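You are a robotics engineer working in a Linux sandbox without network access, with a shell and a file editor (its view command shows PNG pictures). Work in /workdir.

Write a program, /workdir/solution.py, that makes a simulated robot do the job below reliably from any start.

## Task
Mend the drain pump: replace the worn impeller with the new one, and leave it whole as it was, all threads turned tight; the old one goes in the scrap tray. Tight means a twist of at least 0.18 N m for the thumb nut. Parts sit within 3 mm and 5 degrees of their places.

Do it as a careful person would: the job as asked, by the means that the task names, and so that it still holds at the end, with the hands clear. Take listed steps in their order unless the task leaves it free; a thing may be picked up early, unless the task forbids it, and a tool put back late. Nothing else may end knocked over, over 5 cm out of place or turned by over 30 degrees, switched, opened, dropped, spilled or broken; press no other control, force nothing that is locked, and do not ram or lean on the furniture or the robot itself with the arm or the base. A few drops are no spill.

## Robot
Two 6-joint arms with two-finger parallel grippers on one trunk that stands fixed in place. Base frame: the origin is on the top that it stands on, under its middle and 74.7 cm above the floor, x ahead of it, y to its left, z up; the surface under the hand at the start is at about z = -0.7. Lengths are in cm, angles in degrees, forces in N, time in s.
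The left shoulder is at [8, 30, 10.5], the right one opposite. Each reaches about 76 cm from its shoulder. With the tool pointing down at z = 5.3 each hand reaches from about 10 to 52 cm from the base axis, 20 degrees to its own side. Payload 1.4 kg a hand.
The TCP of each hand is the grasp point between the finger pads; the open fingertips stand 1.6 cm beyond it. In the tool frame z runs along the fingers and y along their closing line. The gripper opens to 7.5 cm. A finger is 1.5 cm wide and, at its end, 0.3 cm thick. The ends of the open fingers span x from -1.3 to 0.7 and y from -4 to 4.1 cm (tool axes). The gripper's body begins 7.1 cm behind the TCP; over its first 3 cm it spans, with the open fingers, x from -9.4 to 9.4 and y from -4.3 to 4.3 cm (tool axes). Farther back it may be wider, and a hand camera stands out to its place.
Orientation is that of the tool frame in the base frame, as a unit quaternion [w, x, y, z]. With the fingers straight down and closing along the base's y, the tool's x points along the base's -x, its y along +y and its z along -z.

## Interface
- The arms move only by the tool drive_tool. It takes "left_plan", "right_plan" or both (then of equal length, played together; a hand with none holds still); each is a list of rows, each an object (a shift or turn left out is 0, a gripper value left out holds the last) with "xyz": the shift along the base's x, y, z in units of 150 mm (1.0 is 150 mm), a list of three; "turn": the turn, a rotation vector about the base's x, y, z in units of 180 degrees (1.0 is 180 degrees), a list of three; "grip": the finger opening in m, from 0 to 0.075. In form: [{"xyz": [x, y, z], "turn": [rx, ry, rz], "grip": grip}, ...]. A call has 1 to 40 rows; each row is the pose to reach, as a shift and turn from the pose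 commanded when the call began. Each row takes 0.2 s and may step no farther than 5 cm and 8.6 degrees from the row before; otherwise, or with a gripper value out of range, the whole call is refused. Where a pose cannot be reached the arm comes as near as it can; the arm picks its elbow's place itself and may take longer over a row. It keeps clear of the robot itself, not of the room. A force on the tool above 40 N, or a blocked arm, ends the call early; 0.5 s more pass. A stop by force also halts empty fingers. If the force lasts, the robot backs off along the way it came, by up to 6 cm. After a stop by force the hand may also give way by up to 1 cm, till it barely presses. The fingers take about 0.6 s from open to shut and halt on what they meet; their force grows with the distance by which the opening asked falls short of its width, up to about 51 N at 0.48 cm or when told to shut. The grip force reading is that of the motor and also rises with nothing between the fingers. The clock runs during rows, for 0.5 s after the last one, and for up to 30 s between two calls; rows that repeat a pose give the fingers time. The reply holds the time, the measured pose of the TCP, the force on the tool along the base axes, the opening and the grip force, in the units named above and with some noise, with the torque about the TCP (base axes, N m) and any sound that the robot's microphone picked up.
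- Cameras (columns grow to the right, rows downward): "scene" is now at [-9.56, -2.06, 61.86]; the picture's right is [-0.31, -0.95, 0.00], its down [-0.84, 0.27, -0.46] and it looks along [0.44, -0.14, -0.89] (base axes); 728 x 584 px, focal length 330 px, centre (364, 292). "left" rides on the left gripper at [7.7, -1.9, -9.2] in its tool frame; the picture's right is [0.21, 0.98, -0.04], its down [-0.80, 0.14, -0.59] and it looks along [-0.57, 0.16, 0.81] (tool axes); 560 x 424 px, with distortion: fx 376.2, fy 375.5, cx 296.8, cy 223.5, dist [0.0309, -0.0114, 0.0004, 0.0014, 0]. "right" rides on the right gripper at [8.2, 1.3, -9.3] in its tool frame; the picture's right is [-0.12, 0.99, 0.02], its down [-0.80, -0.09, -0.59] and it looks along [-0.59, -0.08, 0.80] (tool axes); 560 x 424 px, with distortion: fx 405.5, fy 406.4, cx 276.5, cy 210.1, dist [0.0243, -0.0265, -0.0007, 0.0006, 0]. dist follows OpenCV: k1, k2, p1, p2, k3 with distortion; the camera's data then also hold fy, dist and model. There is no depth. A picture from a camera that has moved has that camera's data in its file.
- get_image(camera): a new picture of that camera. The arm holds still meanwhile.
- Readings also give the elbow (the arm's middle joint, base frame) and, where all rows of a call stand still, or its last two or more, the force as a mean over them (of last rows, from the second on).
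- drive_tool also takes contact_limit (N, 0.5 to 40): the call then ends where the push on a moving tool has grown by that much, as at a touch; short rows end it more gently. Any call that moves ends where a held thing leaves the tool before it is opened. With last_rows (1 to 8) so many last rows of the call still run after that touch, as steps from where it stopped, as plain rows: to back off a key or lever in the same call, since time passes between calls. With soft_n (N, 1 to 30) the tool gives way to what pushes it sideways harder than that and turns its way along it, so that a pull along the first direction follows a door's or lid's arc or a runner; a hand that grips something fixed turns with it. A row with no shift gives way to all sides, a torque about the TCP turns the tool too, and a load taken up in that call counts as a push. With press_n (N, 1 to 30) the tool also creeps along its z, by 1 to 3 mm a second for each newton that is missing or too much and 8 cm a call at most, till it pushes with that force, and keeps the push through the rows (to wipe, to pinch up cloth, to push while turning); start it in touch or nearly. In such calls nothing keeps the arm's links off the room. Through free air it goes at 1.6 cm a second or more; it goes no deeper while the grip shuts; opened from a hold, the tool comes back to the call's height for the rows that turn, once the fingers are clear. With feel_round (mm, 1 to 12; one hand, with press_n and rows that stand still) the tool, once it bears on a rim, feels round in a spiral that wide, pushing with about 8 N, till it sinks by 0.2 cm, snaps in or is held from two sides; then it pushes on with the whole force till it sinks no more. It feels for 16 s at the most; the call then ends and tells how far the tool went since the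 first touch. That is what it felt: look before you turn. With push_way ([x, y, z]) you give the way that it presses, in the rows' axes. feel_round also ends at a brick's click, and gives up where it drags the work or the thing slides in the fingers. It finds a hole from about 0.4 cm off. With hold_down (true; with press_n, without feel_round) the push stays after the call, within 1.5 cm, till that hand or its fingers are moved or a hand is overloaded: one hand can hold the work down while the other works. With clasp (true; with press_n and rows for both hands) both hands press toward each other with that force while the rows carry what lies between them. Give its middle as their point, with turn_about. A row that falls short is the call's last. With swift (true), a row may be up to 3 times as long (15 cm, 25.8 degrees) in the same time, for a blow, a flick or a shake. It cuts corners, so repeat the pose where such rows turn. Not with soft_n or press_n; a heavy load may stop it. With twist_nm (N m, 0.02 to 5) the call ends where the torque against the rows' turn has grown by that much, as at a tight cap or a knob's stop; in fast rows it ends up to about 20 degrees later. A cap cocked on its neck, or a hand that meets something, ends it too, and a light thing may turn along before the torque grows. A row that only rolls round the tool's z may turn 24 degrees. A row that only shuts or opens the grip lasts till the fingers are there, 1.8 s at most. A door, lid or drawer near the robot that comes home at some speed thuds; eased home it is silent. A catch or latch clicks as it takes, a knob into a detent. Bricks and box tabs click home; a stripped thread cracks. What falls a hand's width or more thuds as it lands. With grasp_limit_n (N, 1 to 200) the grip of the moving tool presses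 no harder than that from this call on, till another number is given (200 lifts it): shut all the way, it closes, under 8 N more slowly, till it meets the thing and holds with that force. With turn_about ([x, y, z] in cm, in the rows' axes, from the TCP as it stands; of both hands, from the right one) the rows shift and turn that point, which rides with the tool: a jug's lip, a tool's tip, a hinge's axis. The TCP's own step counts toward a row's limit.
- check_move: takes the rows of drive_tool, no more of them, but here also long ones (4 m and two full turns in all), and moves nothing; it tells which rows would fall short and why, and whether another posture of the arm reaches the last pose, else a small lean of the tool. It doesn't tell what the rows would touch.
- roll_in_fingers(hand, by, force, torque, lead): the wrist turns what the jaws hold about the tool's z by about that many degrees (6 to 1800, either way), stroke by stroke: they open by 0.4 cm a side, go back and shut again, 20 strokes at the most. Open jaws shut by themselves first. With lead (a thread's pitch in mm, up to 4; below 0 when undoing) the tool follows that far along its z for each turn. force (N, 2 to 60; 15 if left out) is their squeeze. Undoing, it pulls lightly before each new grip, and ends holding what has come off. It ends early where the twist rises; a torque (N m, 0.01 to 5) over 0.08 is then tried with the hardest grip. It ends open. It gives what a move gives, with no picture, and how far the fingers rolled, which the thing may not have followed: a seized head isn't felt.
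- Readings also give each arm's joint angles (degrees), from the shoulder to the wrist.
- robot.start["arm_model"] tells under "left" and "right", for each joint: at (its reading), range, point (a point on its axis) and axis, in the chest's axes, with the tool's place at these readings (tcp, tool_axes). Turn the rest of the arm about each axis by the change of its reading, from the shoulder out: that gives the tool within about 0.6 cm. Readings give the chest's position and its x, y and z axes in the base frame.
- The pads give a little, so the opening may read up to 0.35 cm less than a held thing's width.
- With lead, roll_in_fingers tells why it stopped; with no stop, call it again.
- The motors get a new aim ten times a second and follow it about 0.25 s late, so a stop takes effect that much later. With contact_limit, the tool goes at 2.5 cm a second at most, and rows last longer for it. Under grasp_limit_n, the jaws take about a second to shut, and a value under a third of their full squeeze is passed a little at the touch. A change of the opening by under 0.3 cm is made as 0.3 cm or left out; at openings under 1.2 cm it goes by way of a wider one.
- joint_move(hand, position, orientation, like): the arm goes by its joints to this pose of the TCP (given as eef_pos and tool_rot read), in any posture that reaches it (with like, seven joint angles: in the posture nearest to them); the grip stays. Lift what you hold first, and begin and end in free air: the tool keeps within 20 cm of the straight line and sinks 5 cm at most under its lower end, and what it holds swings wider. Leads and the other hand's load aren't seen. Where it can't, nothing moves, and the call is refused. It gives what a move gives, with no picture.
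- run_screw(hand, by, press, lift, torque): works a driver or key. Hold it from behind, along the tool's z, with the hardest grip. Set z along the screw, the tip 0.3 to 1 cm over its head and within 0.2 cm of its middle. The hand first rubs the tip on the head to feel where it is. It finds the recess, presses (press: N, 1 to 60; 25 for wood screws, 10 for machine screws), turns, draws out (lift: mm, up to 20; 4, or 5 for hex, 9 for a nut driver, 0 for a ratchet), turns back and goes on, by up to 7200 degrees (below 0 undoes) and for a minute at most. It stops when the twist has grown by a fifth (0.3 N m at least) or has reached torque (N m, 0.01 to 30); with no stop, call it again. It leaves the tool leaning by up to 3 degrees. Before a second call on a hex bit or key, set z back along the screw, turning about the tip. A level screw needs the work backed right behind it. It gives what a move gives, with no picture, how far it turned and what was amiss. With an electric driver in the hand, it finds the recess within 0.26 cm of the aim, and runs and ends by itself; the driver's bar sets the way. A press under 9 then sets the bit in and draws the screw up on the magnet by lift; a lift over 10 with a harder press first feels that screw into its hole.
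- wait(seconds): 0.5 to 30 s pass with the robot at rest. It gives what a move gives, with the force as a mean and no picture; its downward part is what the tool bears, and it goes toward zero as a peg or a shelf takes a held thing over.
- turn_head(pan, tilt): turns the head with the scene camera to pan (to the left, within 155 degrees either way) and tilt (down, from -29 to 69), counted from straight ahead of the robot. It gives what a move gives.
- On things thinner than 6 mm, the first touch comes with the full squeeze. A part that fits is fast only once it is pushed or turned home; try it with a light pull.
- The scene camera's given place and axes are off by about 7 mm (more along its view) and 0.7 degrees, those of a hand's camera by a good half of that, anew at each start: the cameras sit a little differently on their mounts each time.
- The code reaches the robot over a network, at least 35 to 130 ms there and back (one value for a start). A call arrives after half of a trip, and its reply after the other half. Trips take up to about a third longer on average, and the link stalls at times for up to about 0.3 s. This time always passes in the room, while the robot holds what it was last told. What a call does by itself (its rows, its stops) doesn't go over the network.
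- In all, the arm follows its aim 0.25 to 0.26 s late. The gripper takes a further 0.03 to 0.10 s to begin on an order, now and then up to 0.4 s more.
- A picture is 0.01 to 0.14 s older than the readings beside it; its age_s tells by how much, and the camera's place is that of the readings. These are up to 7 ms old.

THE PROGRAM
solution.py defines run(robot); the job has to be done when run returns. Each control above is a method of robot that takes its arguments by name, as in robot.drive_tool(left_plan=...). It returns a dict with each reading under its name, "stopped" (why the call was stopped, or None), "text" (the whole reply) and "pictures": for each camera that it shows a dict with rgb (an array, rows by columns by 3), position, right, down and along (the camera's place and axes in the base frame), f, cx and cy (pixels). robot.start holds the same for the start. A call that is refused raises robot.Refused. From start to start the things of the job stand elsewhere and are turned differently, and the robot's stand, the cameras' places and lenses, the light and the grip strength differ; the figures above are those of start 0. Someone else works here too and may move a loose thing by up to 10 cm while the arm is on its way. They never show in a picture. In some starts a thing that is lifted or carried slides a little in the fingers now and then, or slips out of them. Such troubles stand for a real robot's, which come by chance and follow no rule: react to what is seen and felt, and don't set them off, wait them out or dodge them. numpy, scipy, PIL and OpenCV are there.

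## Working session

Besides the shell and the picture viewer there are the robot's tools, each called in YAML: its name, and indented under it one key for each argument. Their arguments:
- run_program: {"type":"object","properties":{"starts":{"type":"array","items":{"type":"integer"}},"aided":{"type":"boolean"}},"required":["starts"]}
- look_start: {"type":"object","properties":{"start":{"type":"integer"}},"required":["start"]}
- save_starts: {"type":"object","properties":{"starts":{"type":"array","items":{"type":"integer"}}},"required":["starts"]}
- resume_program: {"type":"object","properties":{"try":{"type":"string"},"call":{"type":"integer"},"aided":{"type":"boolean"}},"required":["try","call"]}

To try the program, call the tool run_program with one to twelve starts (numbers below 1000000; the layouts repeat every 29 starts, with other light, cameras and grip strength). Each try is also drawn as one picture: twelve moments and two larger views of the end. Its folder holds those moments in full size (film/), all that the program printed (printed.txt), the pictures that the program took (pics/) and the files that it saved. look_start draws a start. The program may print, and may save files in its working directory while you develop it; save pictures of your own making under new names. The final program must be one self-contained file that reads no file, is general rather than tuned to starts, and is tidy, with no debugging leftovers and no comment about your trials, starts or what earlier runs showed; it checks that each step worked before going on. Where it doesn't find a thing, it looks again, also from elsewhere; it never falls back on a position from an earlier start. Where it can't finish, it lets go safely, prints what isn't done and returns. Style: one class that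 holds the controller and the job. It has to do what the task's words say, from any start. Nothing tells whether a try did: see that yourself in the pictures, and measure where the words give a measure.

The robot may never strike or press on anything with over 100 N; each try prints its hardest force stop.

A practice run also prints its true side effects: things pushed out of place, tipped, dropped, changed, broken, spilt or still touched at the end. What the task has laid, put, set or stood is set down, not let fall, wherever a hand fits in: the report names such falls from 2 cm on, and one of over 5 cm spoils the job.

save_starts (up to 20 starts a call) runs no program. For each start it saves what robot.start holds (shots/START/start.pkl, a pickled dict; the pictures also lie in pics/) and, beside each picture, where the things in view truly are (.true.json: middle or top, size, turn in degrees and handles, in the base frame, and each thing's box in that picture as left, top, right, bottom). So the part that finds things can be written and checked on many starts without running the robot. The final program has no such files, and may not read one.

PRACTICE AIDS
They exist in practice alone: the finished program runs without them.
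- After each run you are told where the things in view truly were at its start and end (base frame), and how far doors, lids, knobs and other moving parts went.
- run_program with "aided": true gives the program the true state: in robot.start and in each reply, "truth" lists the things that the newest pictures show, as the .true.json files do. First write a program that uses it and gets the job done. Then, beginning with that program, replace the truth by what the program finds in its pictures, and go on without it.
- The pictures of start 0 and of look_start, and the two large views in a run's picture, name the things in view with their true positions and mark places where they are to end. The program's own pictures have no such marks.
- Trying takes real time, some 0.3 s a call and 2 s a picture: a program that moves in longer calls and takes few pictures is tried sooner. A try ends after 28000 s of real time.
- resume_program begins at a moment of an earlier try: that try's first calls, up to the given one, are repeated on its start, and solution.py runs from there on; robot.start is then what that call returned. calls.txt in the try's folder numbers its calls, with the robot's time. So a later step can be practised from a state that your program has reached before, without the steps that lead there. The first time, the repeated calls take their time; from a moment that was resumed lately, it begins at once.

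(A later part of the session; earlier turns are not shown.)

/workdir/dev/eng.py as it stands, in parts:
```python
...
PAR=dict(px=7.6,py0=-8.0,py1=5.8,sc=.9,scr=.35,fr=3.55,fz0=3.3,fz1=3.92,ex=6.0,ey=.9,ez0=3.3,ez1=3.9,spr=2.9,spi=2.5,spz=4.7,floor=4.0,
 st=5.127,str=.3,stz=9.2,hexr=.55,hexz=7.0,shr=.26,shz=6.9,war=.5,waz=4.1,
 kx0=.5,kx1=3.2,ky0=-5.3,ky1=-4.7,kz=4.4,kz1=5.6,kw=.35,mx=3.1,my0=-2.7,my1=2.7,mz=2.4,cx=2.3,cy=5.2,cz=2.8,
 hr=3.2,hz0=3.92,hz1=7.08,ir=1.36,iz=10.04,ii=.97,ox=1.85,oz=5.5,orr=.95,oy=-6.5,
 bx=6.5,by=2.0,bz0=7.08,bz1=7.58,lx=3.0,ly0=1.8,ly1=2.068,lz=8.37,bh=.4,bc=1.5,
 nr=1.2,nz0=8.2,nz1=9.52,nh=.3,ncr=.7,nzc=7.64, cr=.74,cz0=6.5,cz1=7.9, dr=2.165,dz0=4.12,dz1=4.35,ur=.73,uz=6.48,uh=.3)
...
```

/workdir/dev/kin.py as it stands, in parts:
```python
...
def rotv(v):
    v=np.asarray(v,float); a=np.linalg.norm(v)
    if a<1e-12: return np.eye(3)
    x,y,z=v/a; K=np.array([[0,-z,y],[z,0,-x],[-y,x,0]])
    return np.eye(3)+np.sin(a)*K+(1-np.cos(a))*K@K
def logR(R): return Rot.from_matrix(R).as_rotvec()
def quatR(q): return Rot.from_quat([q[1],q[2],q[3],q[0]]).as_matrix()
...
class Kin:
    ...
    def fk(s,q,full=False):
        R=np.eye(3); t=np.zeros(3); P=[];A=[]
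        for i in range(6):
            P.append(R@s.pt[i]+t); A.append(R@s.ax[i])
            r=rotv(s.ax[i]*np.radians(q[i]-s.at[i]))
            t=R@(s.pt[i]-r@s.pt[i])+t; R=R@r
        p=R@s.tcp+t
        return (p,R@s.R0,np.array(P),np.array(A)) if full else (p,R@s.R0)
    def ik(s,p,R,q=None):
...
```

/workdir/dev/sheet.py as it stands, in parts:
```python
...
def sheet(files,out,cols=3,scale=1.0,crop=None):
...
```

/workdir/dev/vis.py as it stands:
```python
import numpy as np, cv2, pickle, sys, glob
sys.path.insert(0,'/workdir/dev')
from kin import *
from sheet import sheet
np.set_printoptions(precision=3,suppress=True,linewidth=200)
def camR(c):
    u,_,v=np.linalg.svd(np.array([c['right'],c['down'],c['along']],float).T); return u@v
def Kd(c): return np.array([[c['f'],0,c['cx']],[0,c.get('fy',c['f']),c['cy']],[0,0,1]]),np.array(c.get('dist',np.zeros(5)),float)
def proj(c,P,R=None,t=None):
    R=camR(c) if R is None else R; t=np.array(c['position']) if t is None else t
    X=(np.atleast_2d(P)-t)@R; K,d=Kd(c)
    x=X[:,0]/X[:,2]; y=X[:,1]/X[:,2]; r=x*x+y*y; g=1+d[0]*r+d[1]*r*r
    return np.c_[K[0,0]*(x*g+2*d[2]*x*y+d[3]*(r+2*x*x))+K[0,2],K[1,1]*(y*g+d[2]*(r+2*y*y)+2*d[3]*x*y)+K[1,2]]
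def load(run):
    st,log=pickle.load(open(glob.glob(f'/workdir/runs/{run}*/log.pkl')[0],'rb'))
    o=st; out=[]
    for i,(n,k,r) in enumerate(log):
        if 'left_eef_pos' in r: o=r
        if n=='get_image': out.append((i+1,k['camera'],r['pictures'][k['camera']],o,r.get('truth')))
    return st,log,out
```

View /workdir/tmp/s.png

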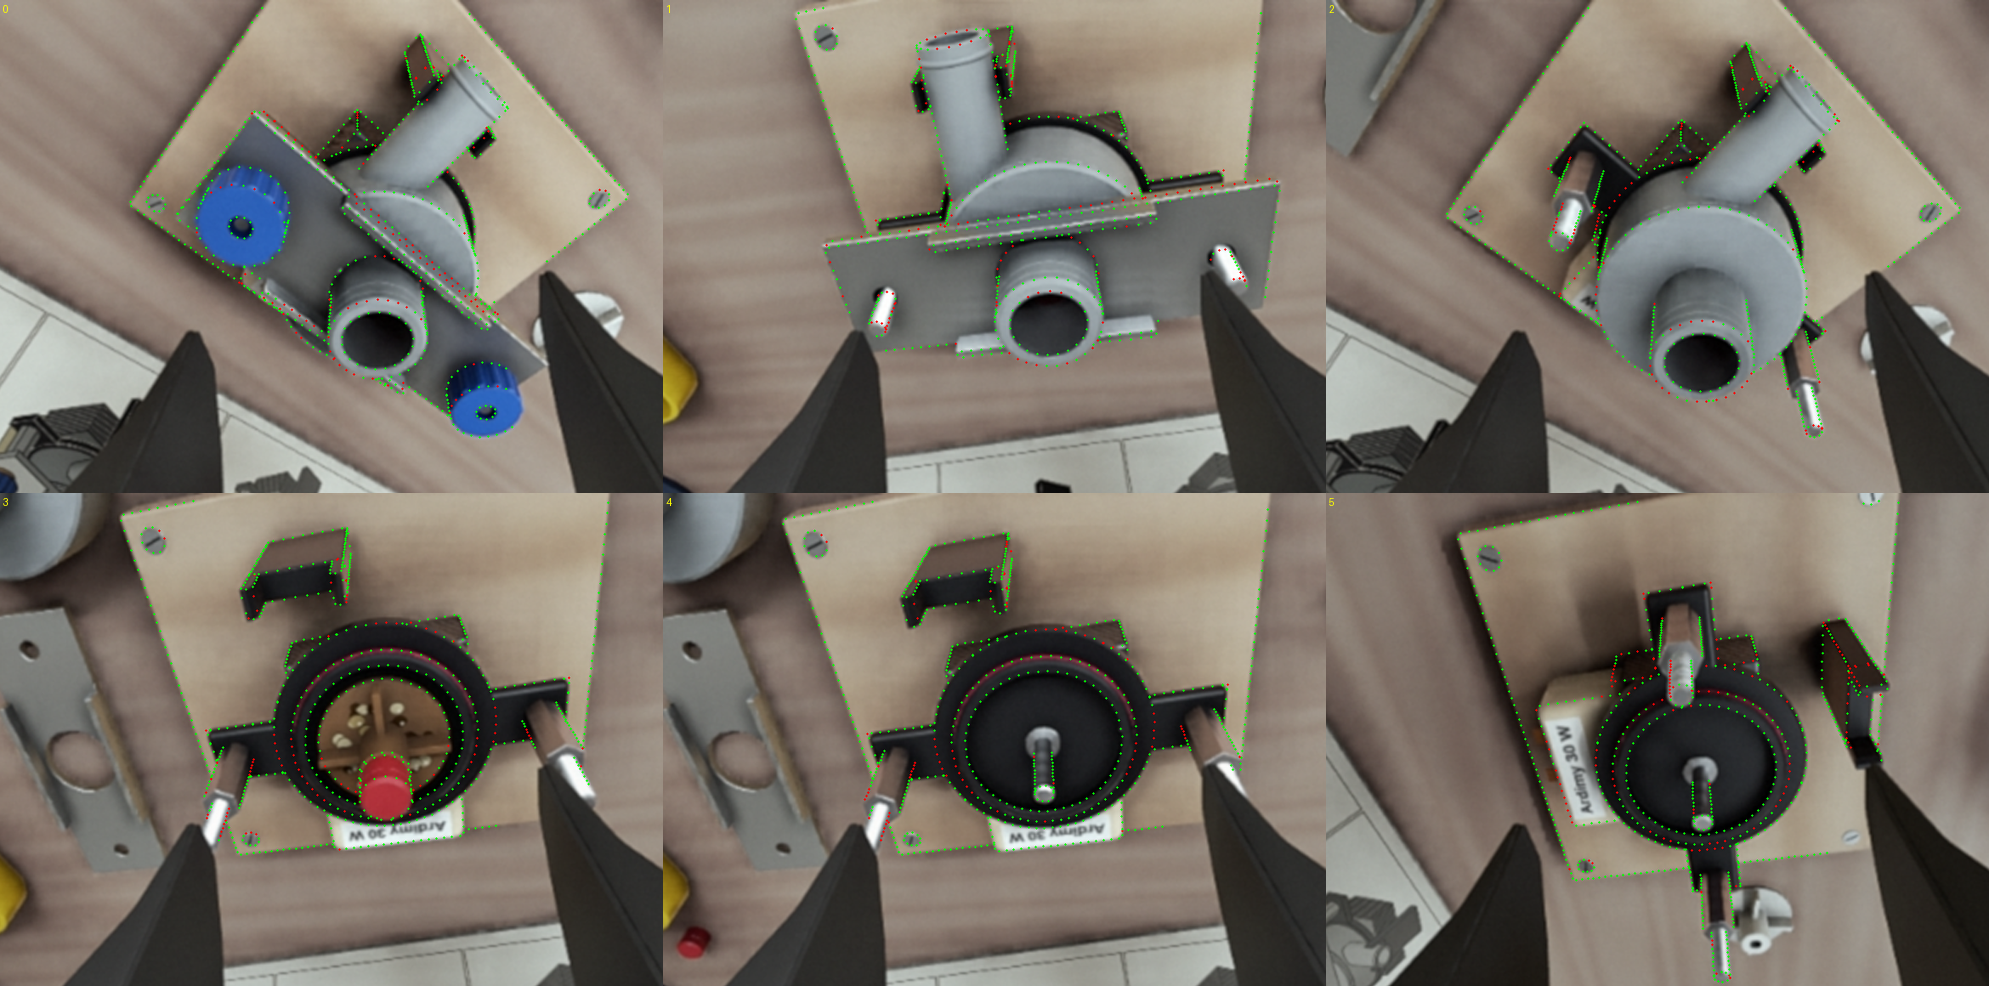

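```bash
cd /workdir; cat > tmp/t.py <<'E'
import sys; sys.path.insert(0,'/workdir/dev')
from eng import *
from scipy.optimize import least_squares
np.set_printoptions(precision=2)
V,par=pickle.load(open('tmp/ba.pkl','rb'))
for run in ('008_start58','008_start29','008_start0'):
    st,log,pics=load(run); K=Kin(st,'right'); W=[v for v in V if v['run']==run and v['score']>.6]
    cp=[];cR=[]
    for v in W:
        p=np.array(v['o']['right_eef_pos']);R=quatR(v['o']['right_tool_rot']); v['q']=K.ik(p,R,np.array(v['o']['right_joint angles'])[J])[0]
        cp.append(R.T@(v['c']['position']-p)); cR.append(R.T@camR(v['c']))
    cp=np.mean(cp,0); cR=Rot.from_matrix(cR).mean().as_matrix()
    def res(x,full=False):
        out=[]; Rp=rotv([0,0,np.radians(-96.6+x[15])])
        for v in W:
            p,R=K.fk(v['q']+x[:6]); Rc=Rp@v['R']; tc=Rp@v['t']*(.992+x[16]/100)+np.array([18.83,-5.17,1.12])+x[12:15]
            Rt=Rc@(rotv(np.radians(x[9:12]))@cR).T; pt=tc-Rt@(cp+x[6:9])
            e=np.r_[(pt-p)*10,np.degrees(logR(Rt@R.T))*3]
            out.append(np.r_[v['k'],v['q'].round(),e[:3],e[3:]/3,K.ik(pt,Rt,v['q'])[0]-v['q']] if full else e)
        return np.array(out) if full else np.r_[np.ravel(out),x[:6]/3,x[6:9]/.25,x[9:12]/.25,x[12:15]/.03,x[15]/.2,x[16]/.3]
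    r=least_squares(res,np.zeros(17)); print(run,r.x,np.sqrt(np.mean(r.fun**2)))
    if run.endswith('58'): print(res(r.x,True))
E
python3 tmp/t.py
```

```text
008_start58 [-0.32 -0.25  0.66  0.08 -0.3   2.87  0.07 -0.38  0.11  0.17 -0.14  0.1   0.   -0.    0.    0.03  0.06] 0.48761192769067535
[[  3.    54.     1.    95.    84.    90.    94.    -0.42  -0.44   0.3    0.05  -0.15  -0.05  -0.25  -0.5    0.83   0.02  -0.21   2.99]
 [  5.    58.     4.    92.    84.    90.    59.    -0.46  -0.16   0.29  -0.04  -0.24  -0.25  -0.15  -0.45   0.76   0.08  -0.08   3.29]
 [  7.    62.     6.    90.    84.    90.    12.    -0.74  -0.59  -0.58   0.05  -0.45  -0.09  -0.05  -0.69   1.22  -0.3    0.07   3.24]
 [  9.    64.     5.    92.    83.    90.   -27.    -0.19  -0.3   -0.64  -0.09  -0.04  -0.03  -0.27  -0.29   0.86  -0.03  -0.22   2.95]
 [ 11.    67.     3.    94.    84.    90.   -63.    -0.4   -0.17  -0.7    0.09  -0.01  -0.16  -0.29  -0.39   0.95  -0.16  -0.33   3.07]
 [ 13.    57.     1.   100.    79.    90.     7.    -1.07   0.25  -0.15   0.18  -0.28   0.22   0.01  -0.6    0.99  -0.21  -0.16   2.99]
 [ 16.    57.     1.   108.    71.    90.     7.    -0.13   0.12   0.08   0.19  -0.24   0.34  -0.18  -0.51   0.84  -0.15  -0.2    2.68]
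 [117.    54.     0.    98.    82.    91.    94.     0.58   0.33   1.27   0.17   0.28  -0.27  -0.57  -0.12   0.3    0.34  -0.62   2.88]
 [119.    58.     5.    94.    82.    90.    59.     0.71   0.26   0.83  -0.15   0.21  -0.33  -0.49   0.06   0.17   0.49  -0.39   3.03]
 [121.    63.     5.    93.    81.    90.    13.     0.53   0.36  -0.08  -0.17   0.06  -0.05  -0.38   0.03   0.4    0.23  -0.27   2.87]
 [123.    64.     5.    94.    82.    90.   -27.     0.28   0.27  -0.01  -0.18   0.22  -0.1   -0.43   0.07   0.36   0.32  -0.41   2.87]
 [125.    67.     3.    96.    81.    90.   -63.     0.7   -0.24  -0.54   0.04   0.58   0.04  -0.8   -0.07   0.53   0.22  -0.85   2.36]
 [127.    66.    10.    90.    80.    90.   -18.    -0.38   0.61  -0.13  -0.12   0.27   0.29  -0.27   0.03   0.39   0.29  -0.49   2.63]
 [130.    65.    11.    98.    71.    90.   -17.     0.42   0.34  -0.36  -0.14   0.37   0.17  -0.49   0.12   0.34   0.31  -0.58   2.53]
 [149.    54.     1.    97.    82.    90.    94.    -0.35   0.64   0.51  -0.05  -0.03   0.05  -0.15  -0.14   0.42   0.23  -0.24   2.99]
 [151.    59.     4.    95.    81.    90.    59.    -0.09   0.38   0.28  -0.33   0.08  -0.02  -0.21   0.11   0.23   0.47  -0.19   3.01]
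 [153.    62.     6.    93.    81.    90.    12.     0.1    0.1   -0.24  -0.23  -0.11  -0.17  -0.24  -0.1    0.56   0.17  -0.1    3.12]
 [155.    64.     5.    94.    81.    90.   -26.     0.22   0.11  -0.47  -0.18  -0.04  -0.08  -0.3   -0.08   0.61   0.1   -0.19   2.97]
 [157.    67.     3.    96.    81.    90.   -62.     0.25   0.24  -0.59  -0.19   0.07   0.02  -0.34  -0.01   0.57   0.13  -0.29   2.83]
 [159.    60.    11.    89.    80.    90.    19.    -0.89   0.66   0.14  -0.24  -0.04   0.21  -0.02  -0.04   0.4    0.31  -0.14   2.97]
 [162.    60.    10.    98.    71.    90.    20.     0.     0.59  -0.05  -0.14  -0.05   0.2   -0.18  -0.04   0.43   0.19  -0.18   2.82]
 [183.    54.     0.   100.    80.    90.    93.    -0.85   0.26   0.89   0.12  -0.13   0.16  -0.13  -0.44   0.64   0.11  -0.27   2.91]
 [185.    58.     5.    97.    79.    90.    59.     0.8   -0.42   0.37   0.03  -0.16  -0.17  -0.44  -0.36   0.66   0.07  -0.18   2.92]
 [187.    62.     5.    96.    79.    90.    12.     0.43  -0.22  -0.43  -0.13  -0.2   -0.18  -0.31  -0.24   0.74   0.01  -0.06   3.07]
 [189.    64.     4.    97.    79.    90.   -26.     0.1    0.45  -0.49  -0.09  -0.03   0.07  -0.25  -0.1    0.62   0.03  -0.23   2.87]
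 [191.    67.     3.    99.    79.    90.   -63.    -0.04  -0.49  -0.79   0.07  -0.06  -0.12  -0.35  -0.42   1.01  -0.19  -0.27   2.97]
 [194.    55.     7.    99.    75.    90.    55.    -0.46   0.08   0.25  -0.02  -0.13   0.26  -0.16  -0.31   0.65   0.09  -0.18   2.78]
 [197.    55.     7.   105.    68.    90.    55.     0.25  -0.17  -0.    -0.03  -0.12   0.16  -0.31  -0.27   0.66   0.05  -0.19   2.73]
 [222.    54.    -0.   101.    80.    90.    94.    -0.2   -0.34   0.89   0.32  -0.02  -0.04  -0.44  -0.58   0.82  -0.02  -0.48   2.79]
 [224.    58.     4.    97.    79.    90.    59.     0.42  -0.9    0.42  -0.03  -0.01  -0.13  -0.48  -0.36   0.68   0.19  -0.27   2.84]
 [226.    63.     5.    96.    79.    90.    13.    -0.24  -0.43  -0.44   0.12  -0.18  -0.03  -0.27  -0.54   1.03  -0.2   -0.19   2.96]
 [228.    64.     5.    96.    79.    90.   -26.     0.38  -0.2   -0.39  -0.05  -0.03  -0.06  -0.39  -0.23   0.73   0.01  -0.25   2.86]
 [230.    67.     3.    98.    79.    90.   -63.    -0.04  -0.35  -1.09   0.14   0.11  -0.06  -0.44  -0.4    1.04  -0.23  -0.46   2.81]
 [232.    56.     7.    98.    75.    90.    55.    -0.19   0.08   0.3    0.14  -0.12   0.25  -0.25  -0.39   0.73  -0.03  -0.27   2.7 ]
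 [235.    55.     7.   106.    67.    90.    55.     0.7   -0.27   0.67   0.02  -0.14   0.14  -0.39  -0.31   0.54   0.15  -0.19   2.67]
 [260.    53.    -0.   101.    79.    90.    93.    -0.23   0.19   1.13   0.2   -0.02   0.15  -0.33  -0.37   0.54   0.14  -0.41   2.72]
 [262.    59.     5.    96.    79.    90.    59.     0.35  -0.45   0.41  -0.01   0.01  -0.24  -0.45  -0.32   0.64   0.17  -0.3    2.99]
 [264.    62.     5.    96.    79.    90.    12.     0.09  -0.19  -0.41  -0.01  -0.04  -0.14  -0.35  -0.3    0.8   -0.03  -0.26   2.98]
 [266.    64.     5.    96.    79.    89.   -26.     0.04   0.03  -0.09  -0.32  -0.13   0.01  -0.18  -0.04   0.51   0.24  -0.04   3.01]
 [268.    68.     3.    99.    79.    90.   -63.    -0.11   0.02  -0.57   0.01   0.03  -0.05  -0.32  -0.25   0.78  -0.05  -0.33   2.93]]
008_start29 [-0.33 -0.35  0.68  0.11 -0.29  2.5   0.35 -0.2   0.3   0.18 -0.07  0.07  0.    0.    0.    0.02  0.08] 0.4883618156186585
008_start0 [-0.42 -0.2  -0.22  0.86 -0.39  2.51  0.54 -0.12  0.   -0.04 -0.59  0.06  0.    0.    0.    0.03 -0.11] 0.552394862827819
```

```bash
cd /workdir
cat > tmp/t.py <<'E'
import sys; sys.path.insert(0,'/workdir/dev')
from eng import *
ims=[]
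for s,h in ((0,'left'),(1,'right'),(4,'left'),(10,'left')):
    d=pickle.load(open(f'shots/{s}/start.pkl','rb')); im=d['pictures'][h]['rgb'][130:]
    ims.append((255*(im/255)**.55).astype(np.uint8))
st,log,pics=load('008_start29'); d={p[0]:p[2]['rgb'] for p in pics}
ims.append((255*(d[211][130:]/255)**.55).astype(np.uint8))
st,log,pics=load('003'); d={p[0]:p[2]['rgb'] for p in pics}
ims.append((255*(d[20][130:]/255)**.55).astype(np.uint8))
sheet(ims,'tmp/s.png',2,1.7)
st,log,pics=load('004'); d=[p[2]['rgb'] for p in pics if p[1]=='left']
sheet([(255*(d[k][130:,20:420]/255)**.5).astype(np.uint8) for k in (0,6)],'tmp/a.png',2,2)
E
python3 tmp/t.py
```

```text
(no output)
```

View /workdir/tmp/s.png

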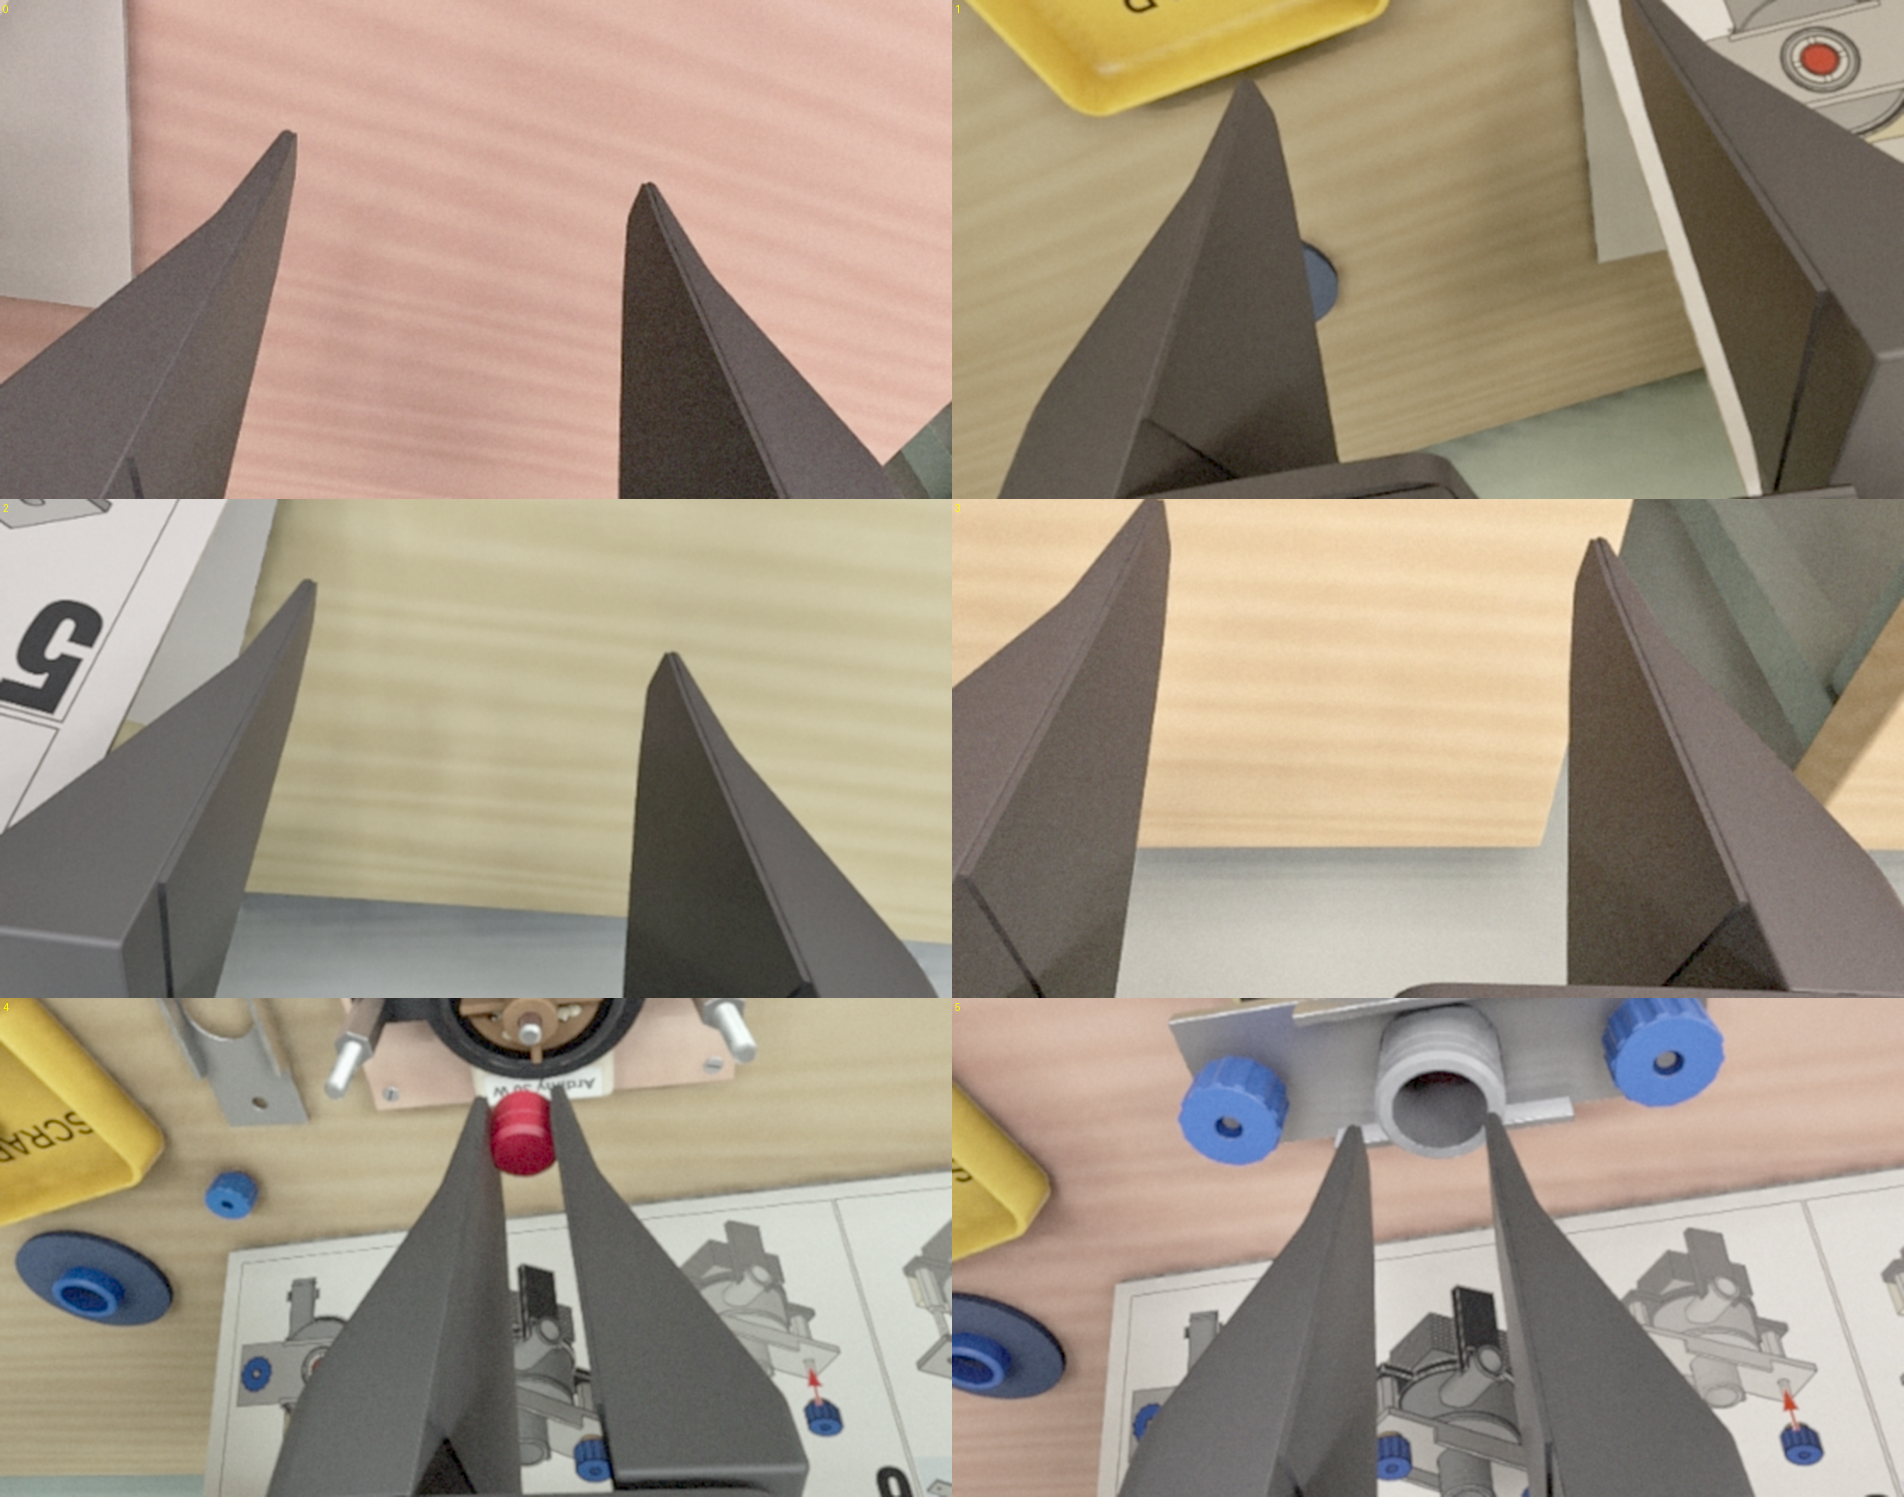

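View /workdir/tmp/a.png

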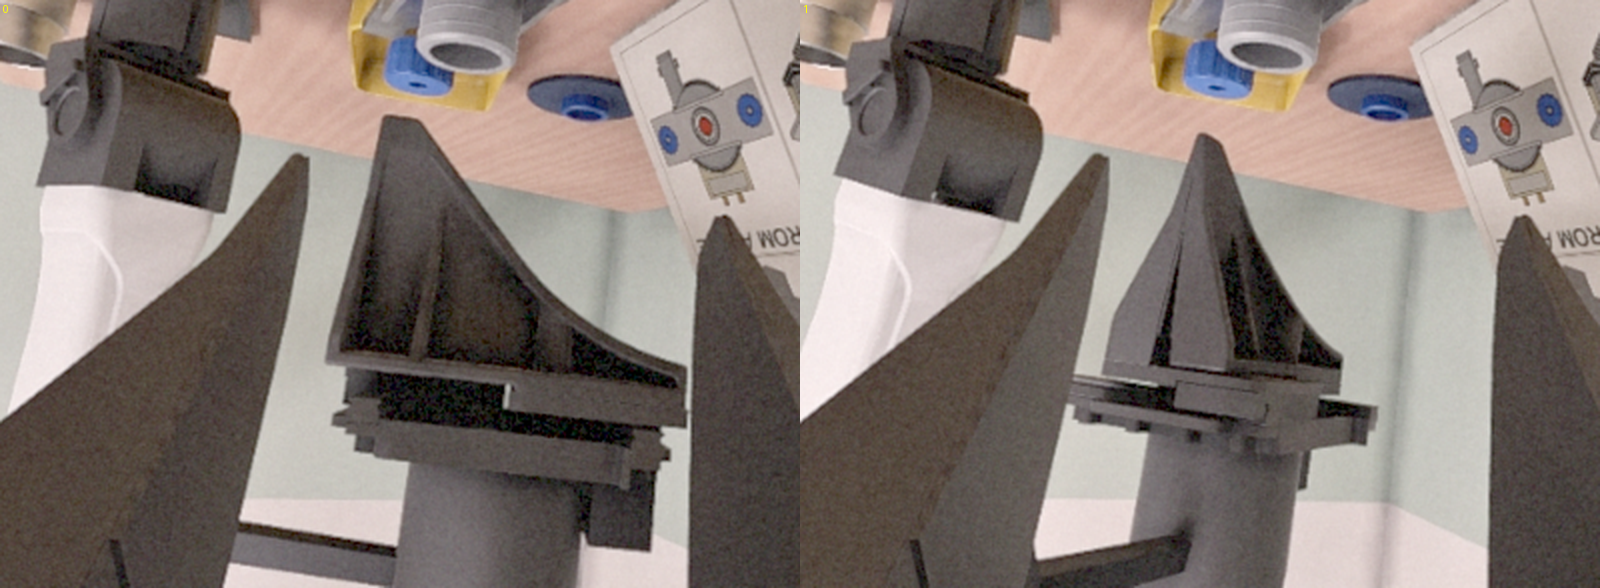

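```bash
cd /workdir && ls -la . dev tmp runs | head -120
```

```text
.:
total 48
drwxr-xr-x  9 agent agent 4096 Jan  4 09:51 .
drwxr-xr-x 22 root  root  4096 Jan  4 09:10 ..
drwx------  3 agent agent 4096 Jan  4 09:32 .config
drwxr-xr-x  2 agent agent 4096 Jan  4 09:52 dev
drwxr-xr-x  2 agent agent 4096 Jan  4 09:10 pics
drwxr-xr-x 12 agent agent 4096 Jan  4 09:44 runs
drwxr-xr-x 42 agent agent 4096 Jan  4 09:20 shots
-rw-r--r--  1 agent agent 7596 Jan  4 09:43 solution.py
drwxr-xr-x  3 agent agent 4096 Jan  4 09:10 start0
drwxr-xr-x  2 agent agent 4096 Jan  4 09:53 tmp

dev:
total 52
drwxr-xr-x 2 agent agent 4096 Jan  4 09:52 .
drwxr-xr-x 9 agent agent 4096 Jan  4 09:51 ..
-rw-r--r-- 1 agent agent 2746 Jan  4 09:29 base.py
-rw-r--r-- 1 agent agent  956 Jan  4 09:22 e1.py
-rw-r--r-- 1 agent agent  809 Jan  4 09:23 e2.py
-rw-r--r-- 1 agent agent  673 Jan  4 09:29 e3.py
-rw-r--r-- 1 agent agent 3010 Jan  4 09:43 e4.py
-rw-r--r-- 1 agent agent 9391 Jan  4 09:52 eng.py
-rw-r--r-- 1 agent agent 1840 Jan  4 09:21 kin.py
-rw-r--r-- 1 agent agent  723 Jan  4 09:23 sheet.py
-rw-r--r-- 1 agent agent 1050 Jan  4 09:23 vis.py

runs:
total 48
drwxr-xr-x 12 agent agent 4096 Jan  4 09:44 .
drwxr-xr-x  9 agent agent 4096 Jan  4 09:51 ..
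drwxr-xr-x  4 agent agent 4096 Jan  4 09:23 003_start0
drwxr-xr-x  4 agent agent 4096 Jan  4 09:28 004_start0
drwxr-xr-x  4 agent agent 4096 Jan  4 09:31 005_start0
drwxr-xr-x  4 agent agent 4096 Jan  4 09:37 006_start0
drwxr-xr-x  4 agent agent 4096 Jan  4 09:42 007_start0
drwxr-xr-x  4 agent agent 4096 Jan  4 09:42 007_start29
drwxr-xr-x  4 agent agent 4096 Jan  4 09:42 007_start58
drwxr-xr-x  4 agent agent 4096 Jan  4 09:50 008_start0
drwxr-xr-x  4 agent agent 4096 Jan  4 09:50 008_start29
drwxr-xr-x  4 agent agent 4096 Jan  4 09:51 008_start58

tmp:
total 104404
drwxr-xr-x 2 agent agent     4096 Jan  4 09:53 .
drwxr-xr-x 9 agent agent     4096 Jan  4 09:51 ..
-rw-r--r-- 1 agent agent  1110451 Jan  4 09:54 a.png
-rw-r--r-- 1 agent agent    29102 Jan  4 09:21 all.txt
-rw-r--r-- 1 agent agent  3047870 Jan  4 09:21 b.png
-rw-r--r-- 1 agent agent 96355627 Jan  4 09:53 ba.pkl
-rw-r--r-- 1 agent agent     1222 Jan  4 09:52 ba.py
-rw-r--r-- 1 agent agent  3488919 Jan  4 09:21 c.png
-rw-r--r-- 1 agent agent  2829983 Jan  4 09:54 s.png
-rw-r--r-- 1 agent agent      707 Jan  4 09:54 t.py
-rw-r--r-- 1 agent agent      830 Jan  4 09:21 tab.py
-rw-r--r-- 1 agent agent     5698 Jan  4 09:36 top.txt
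```

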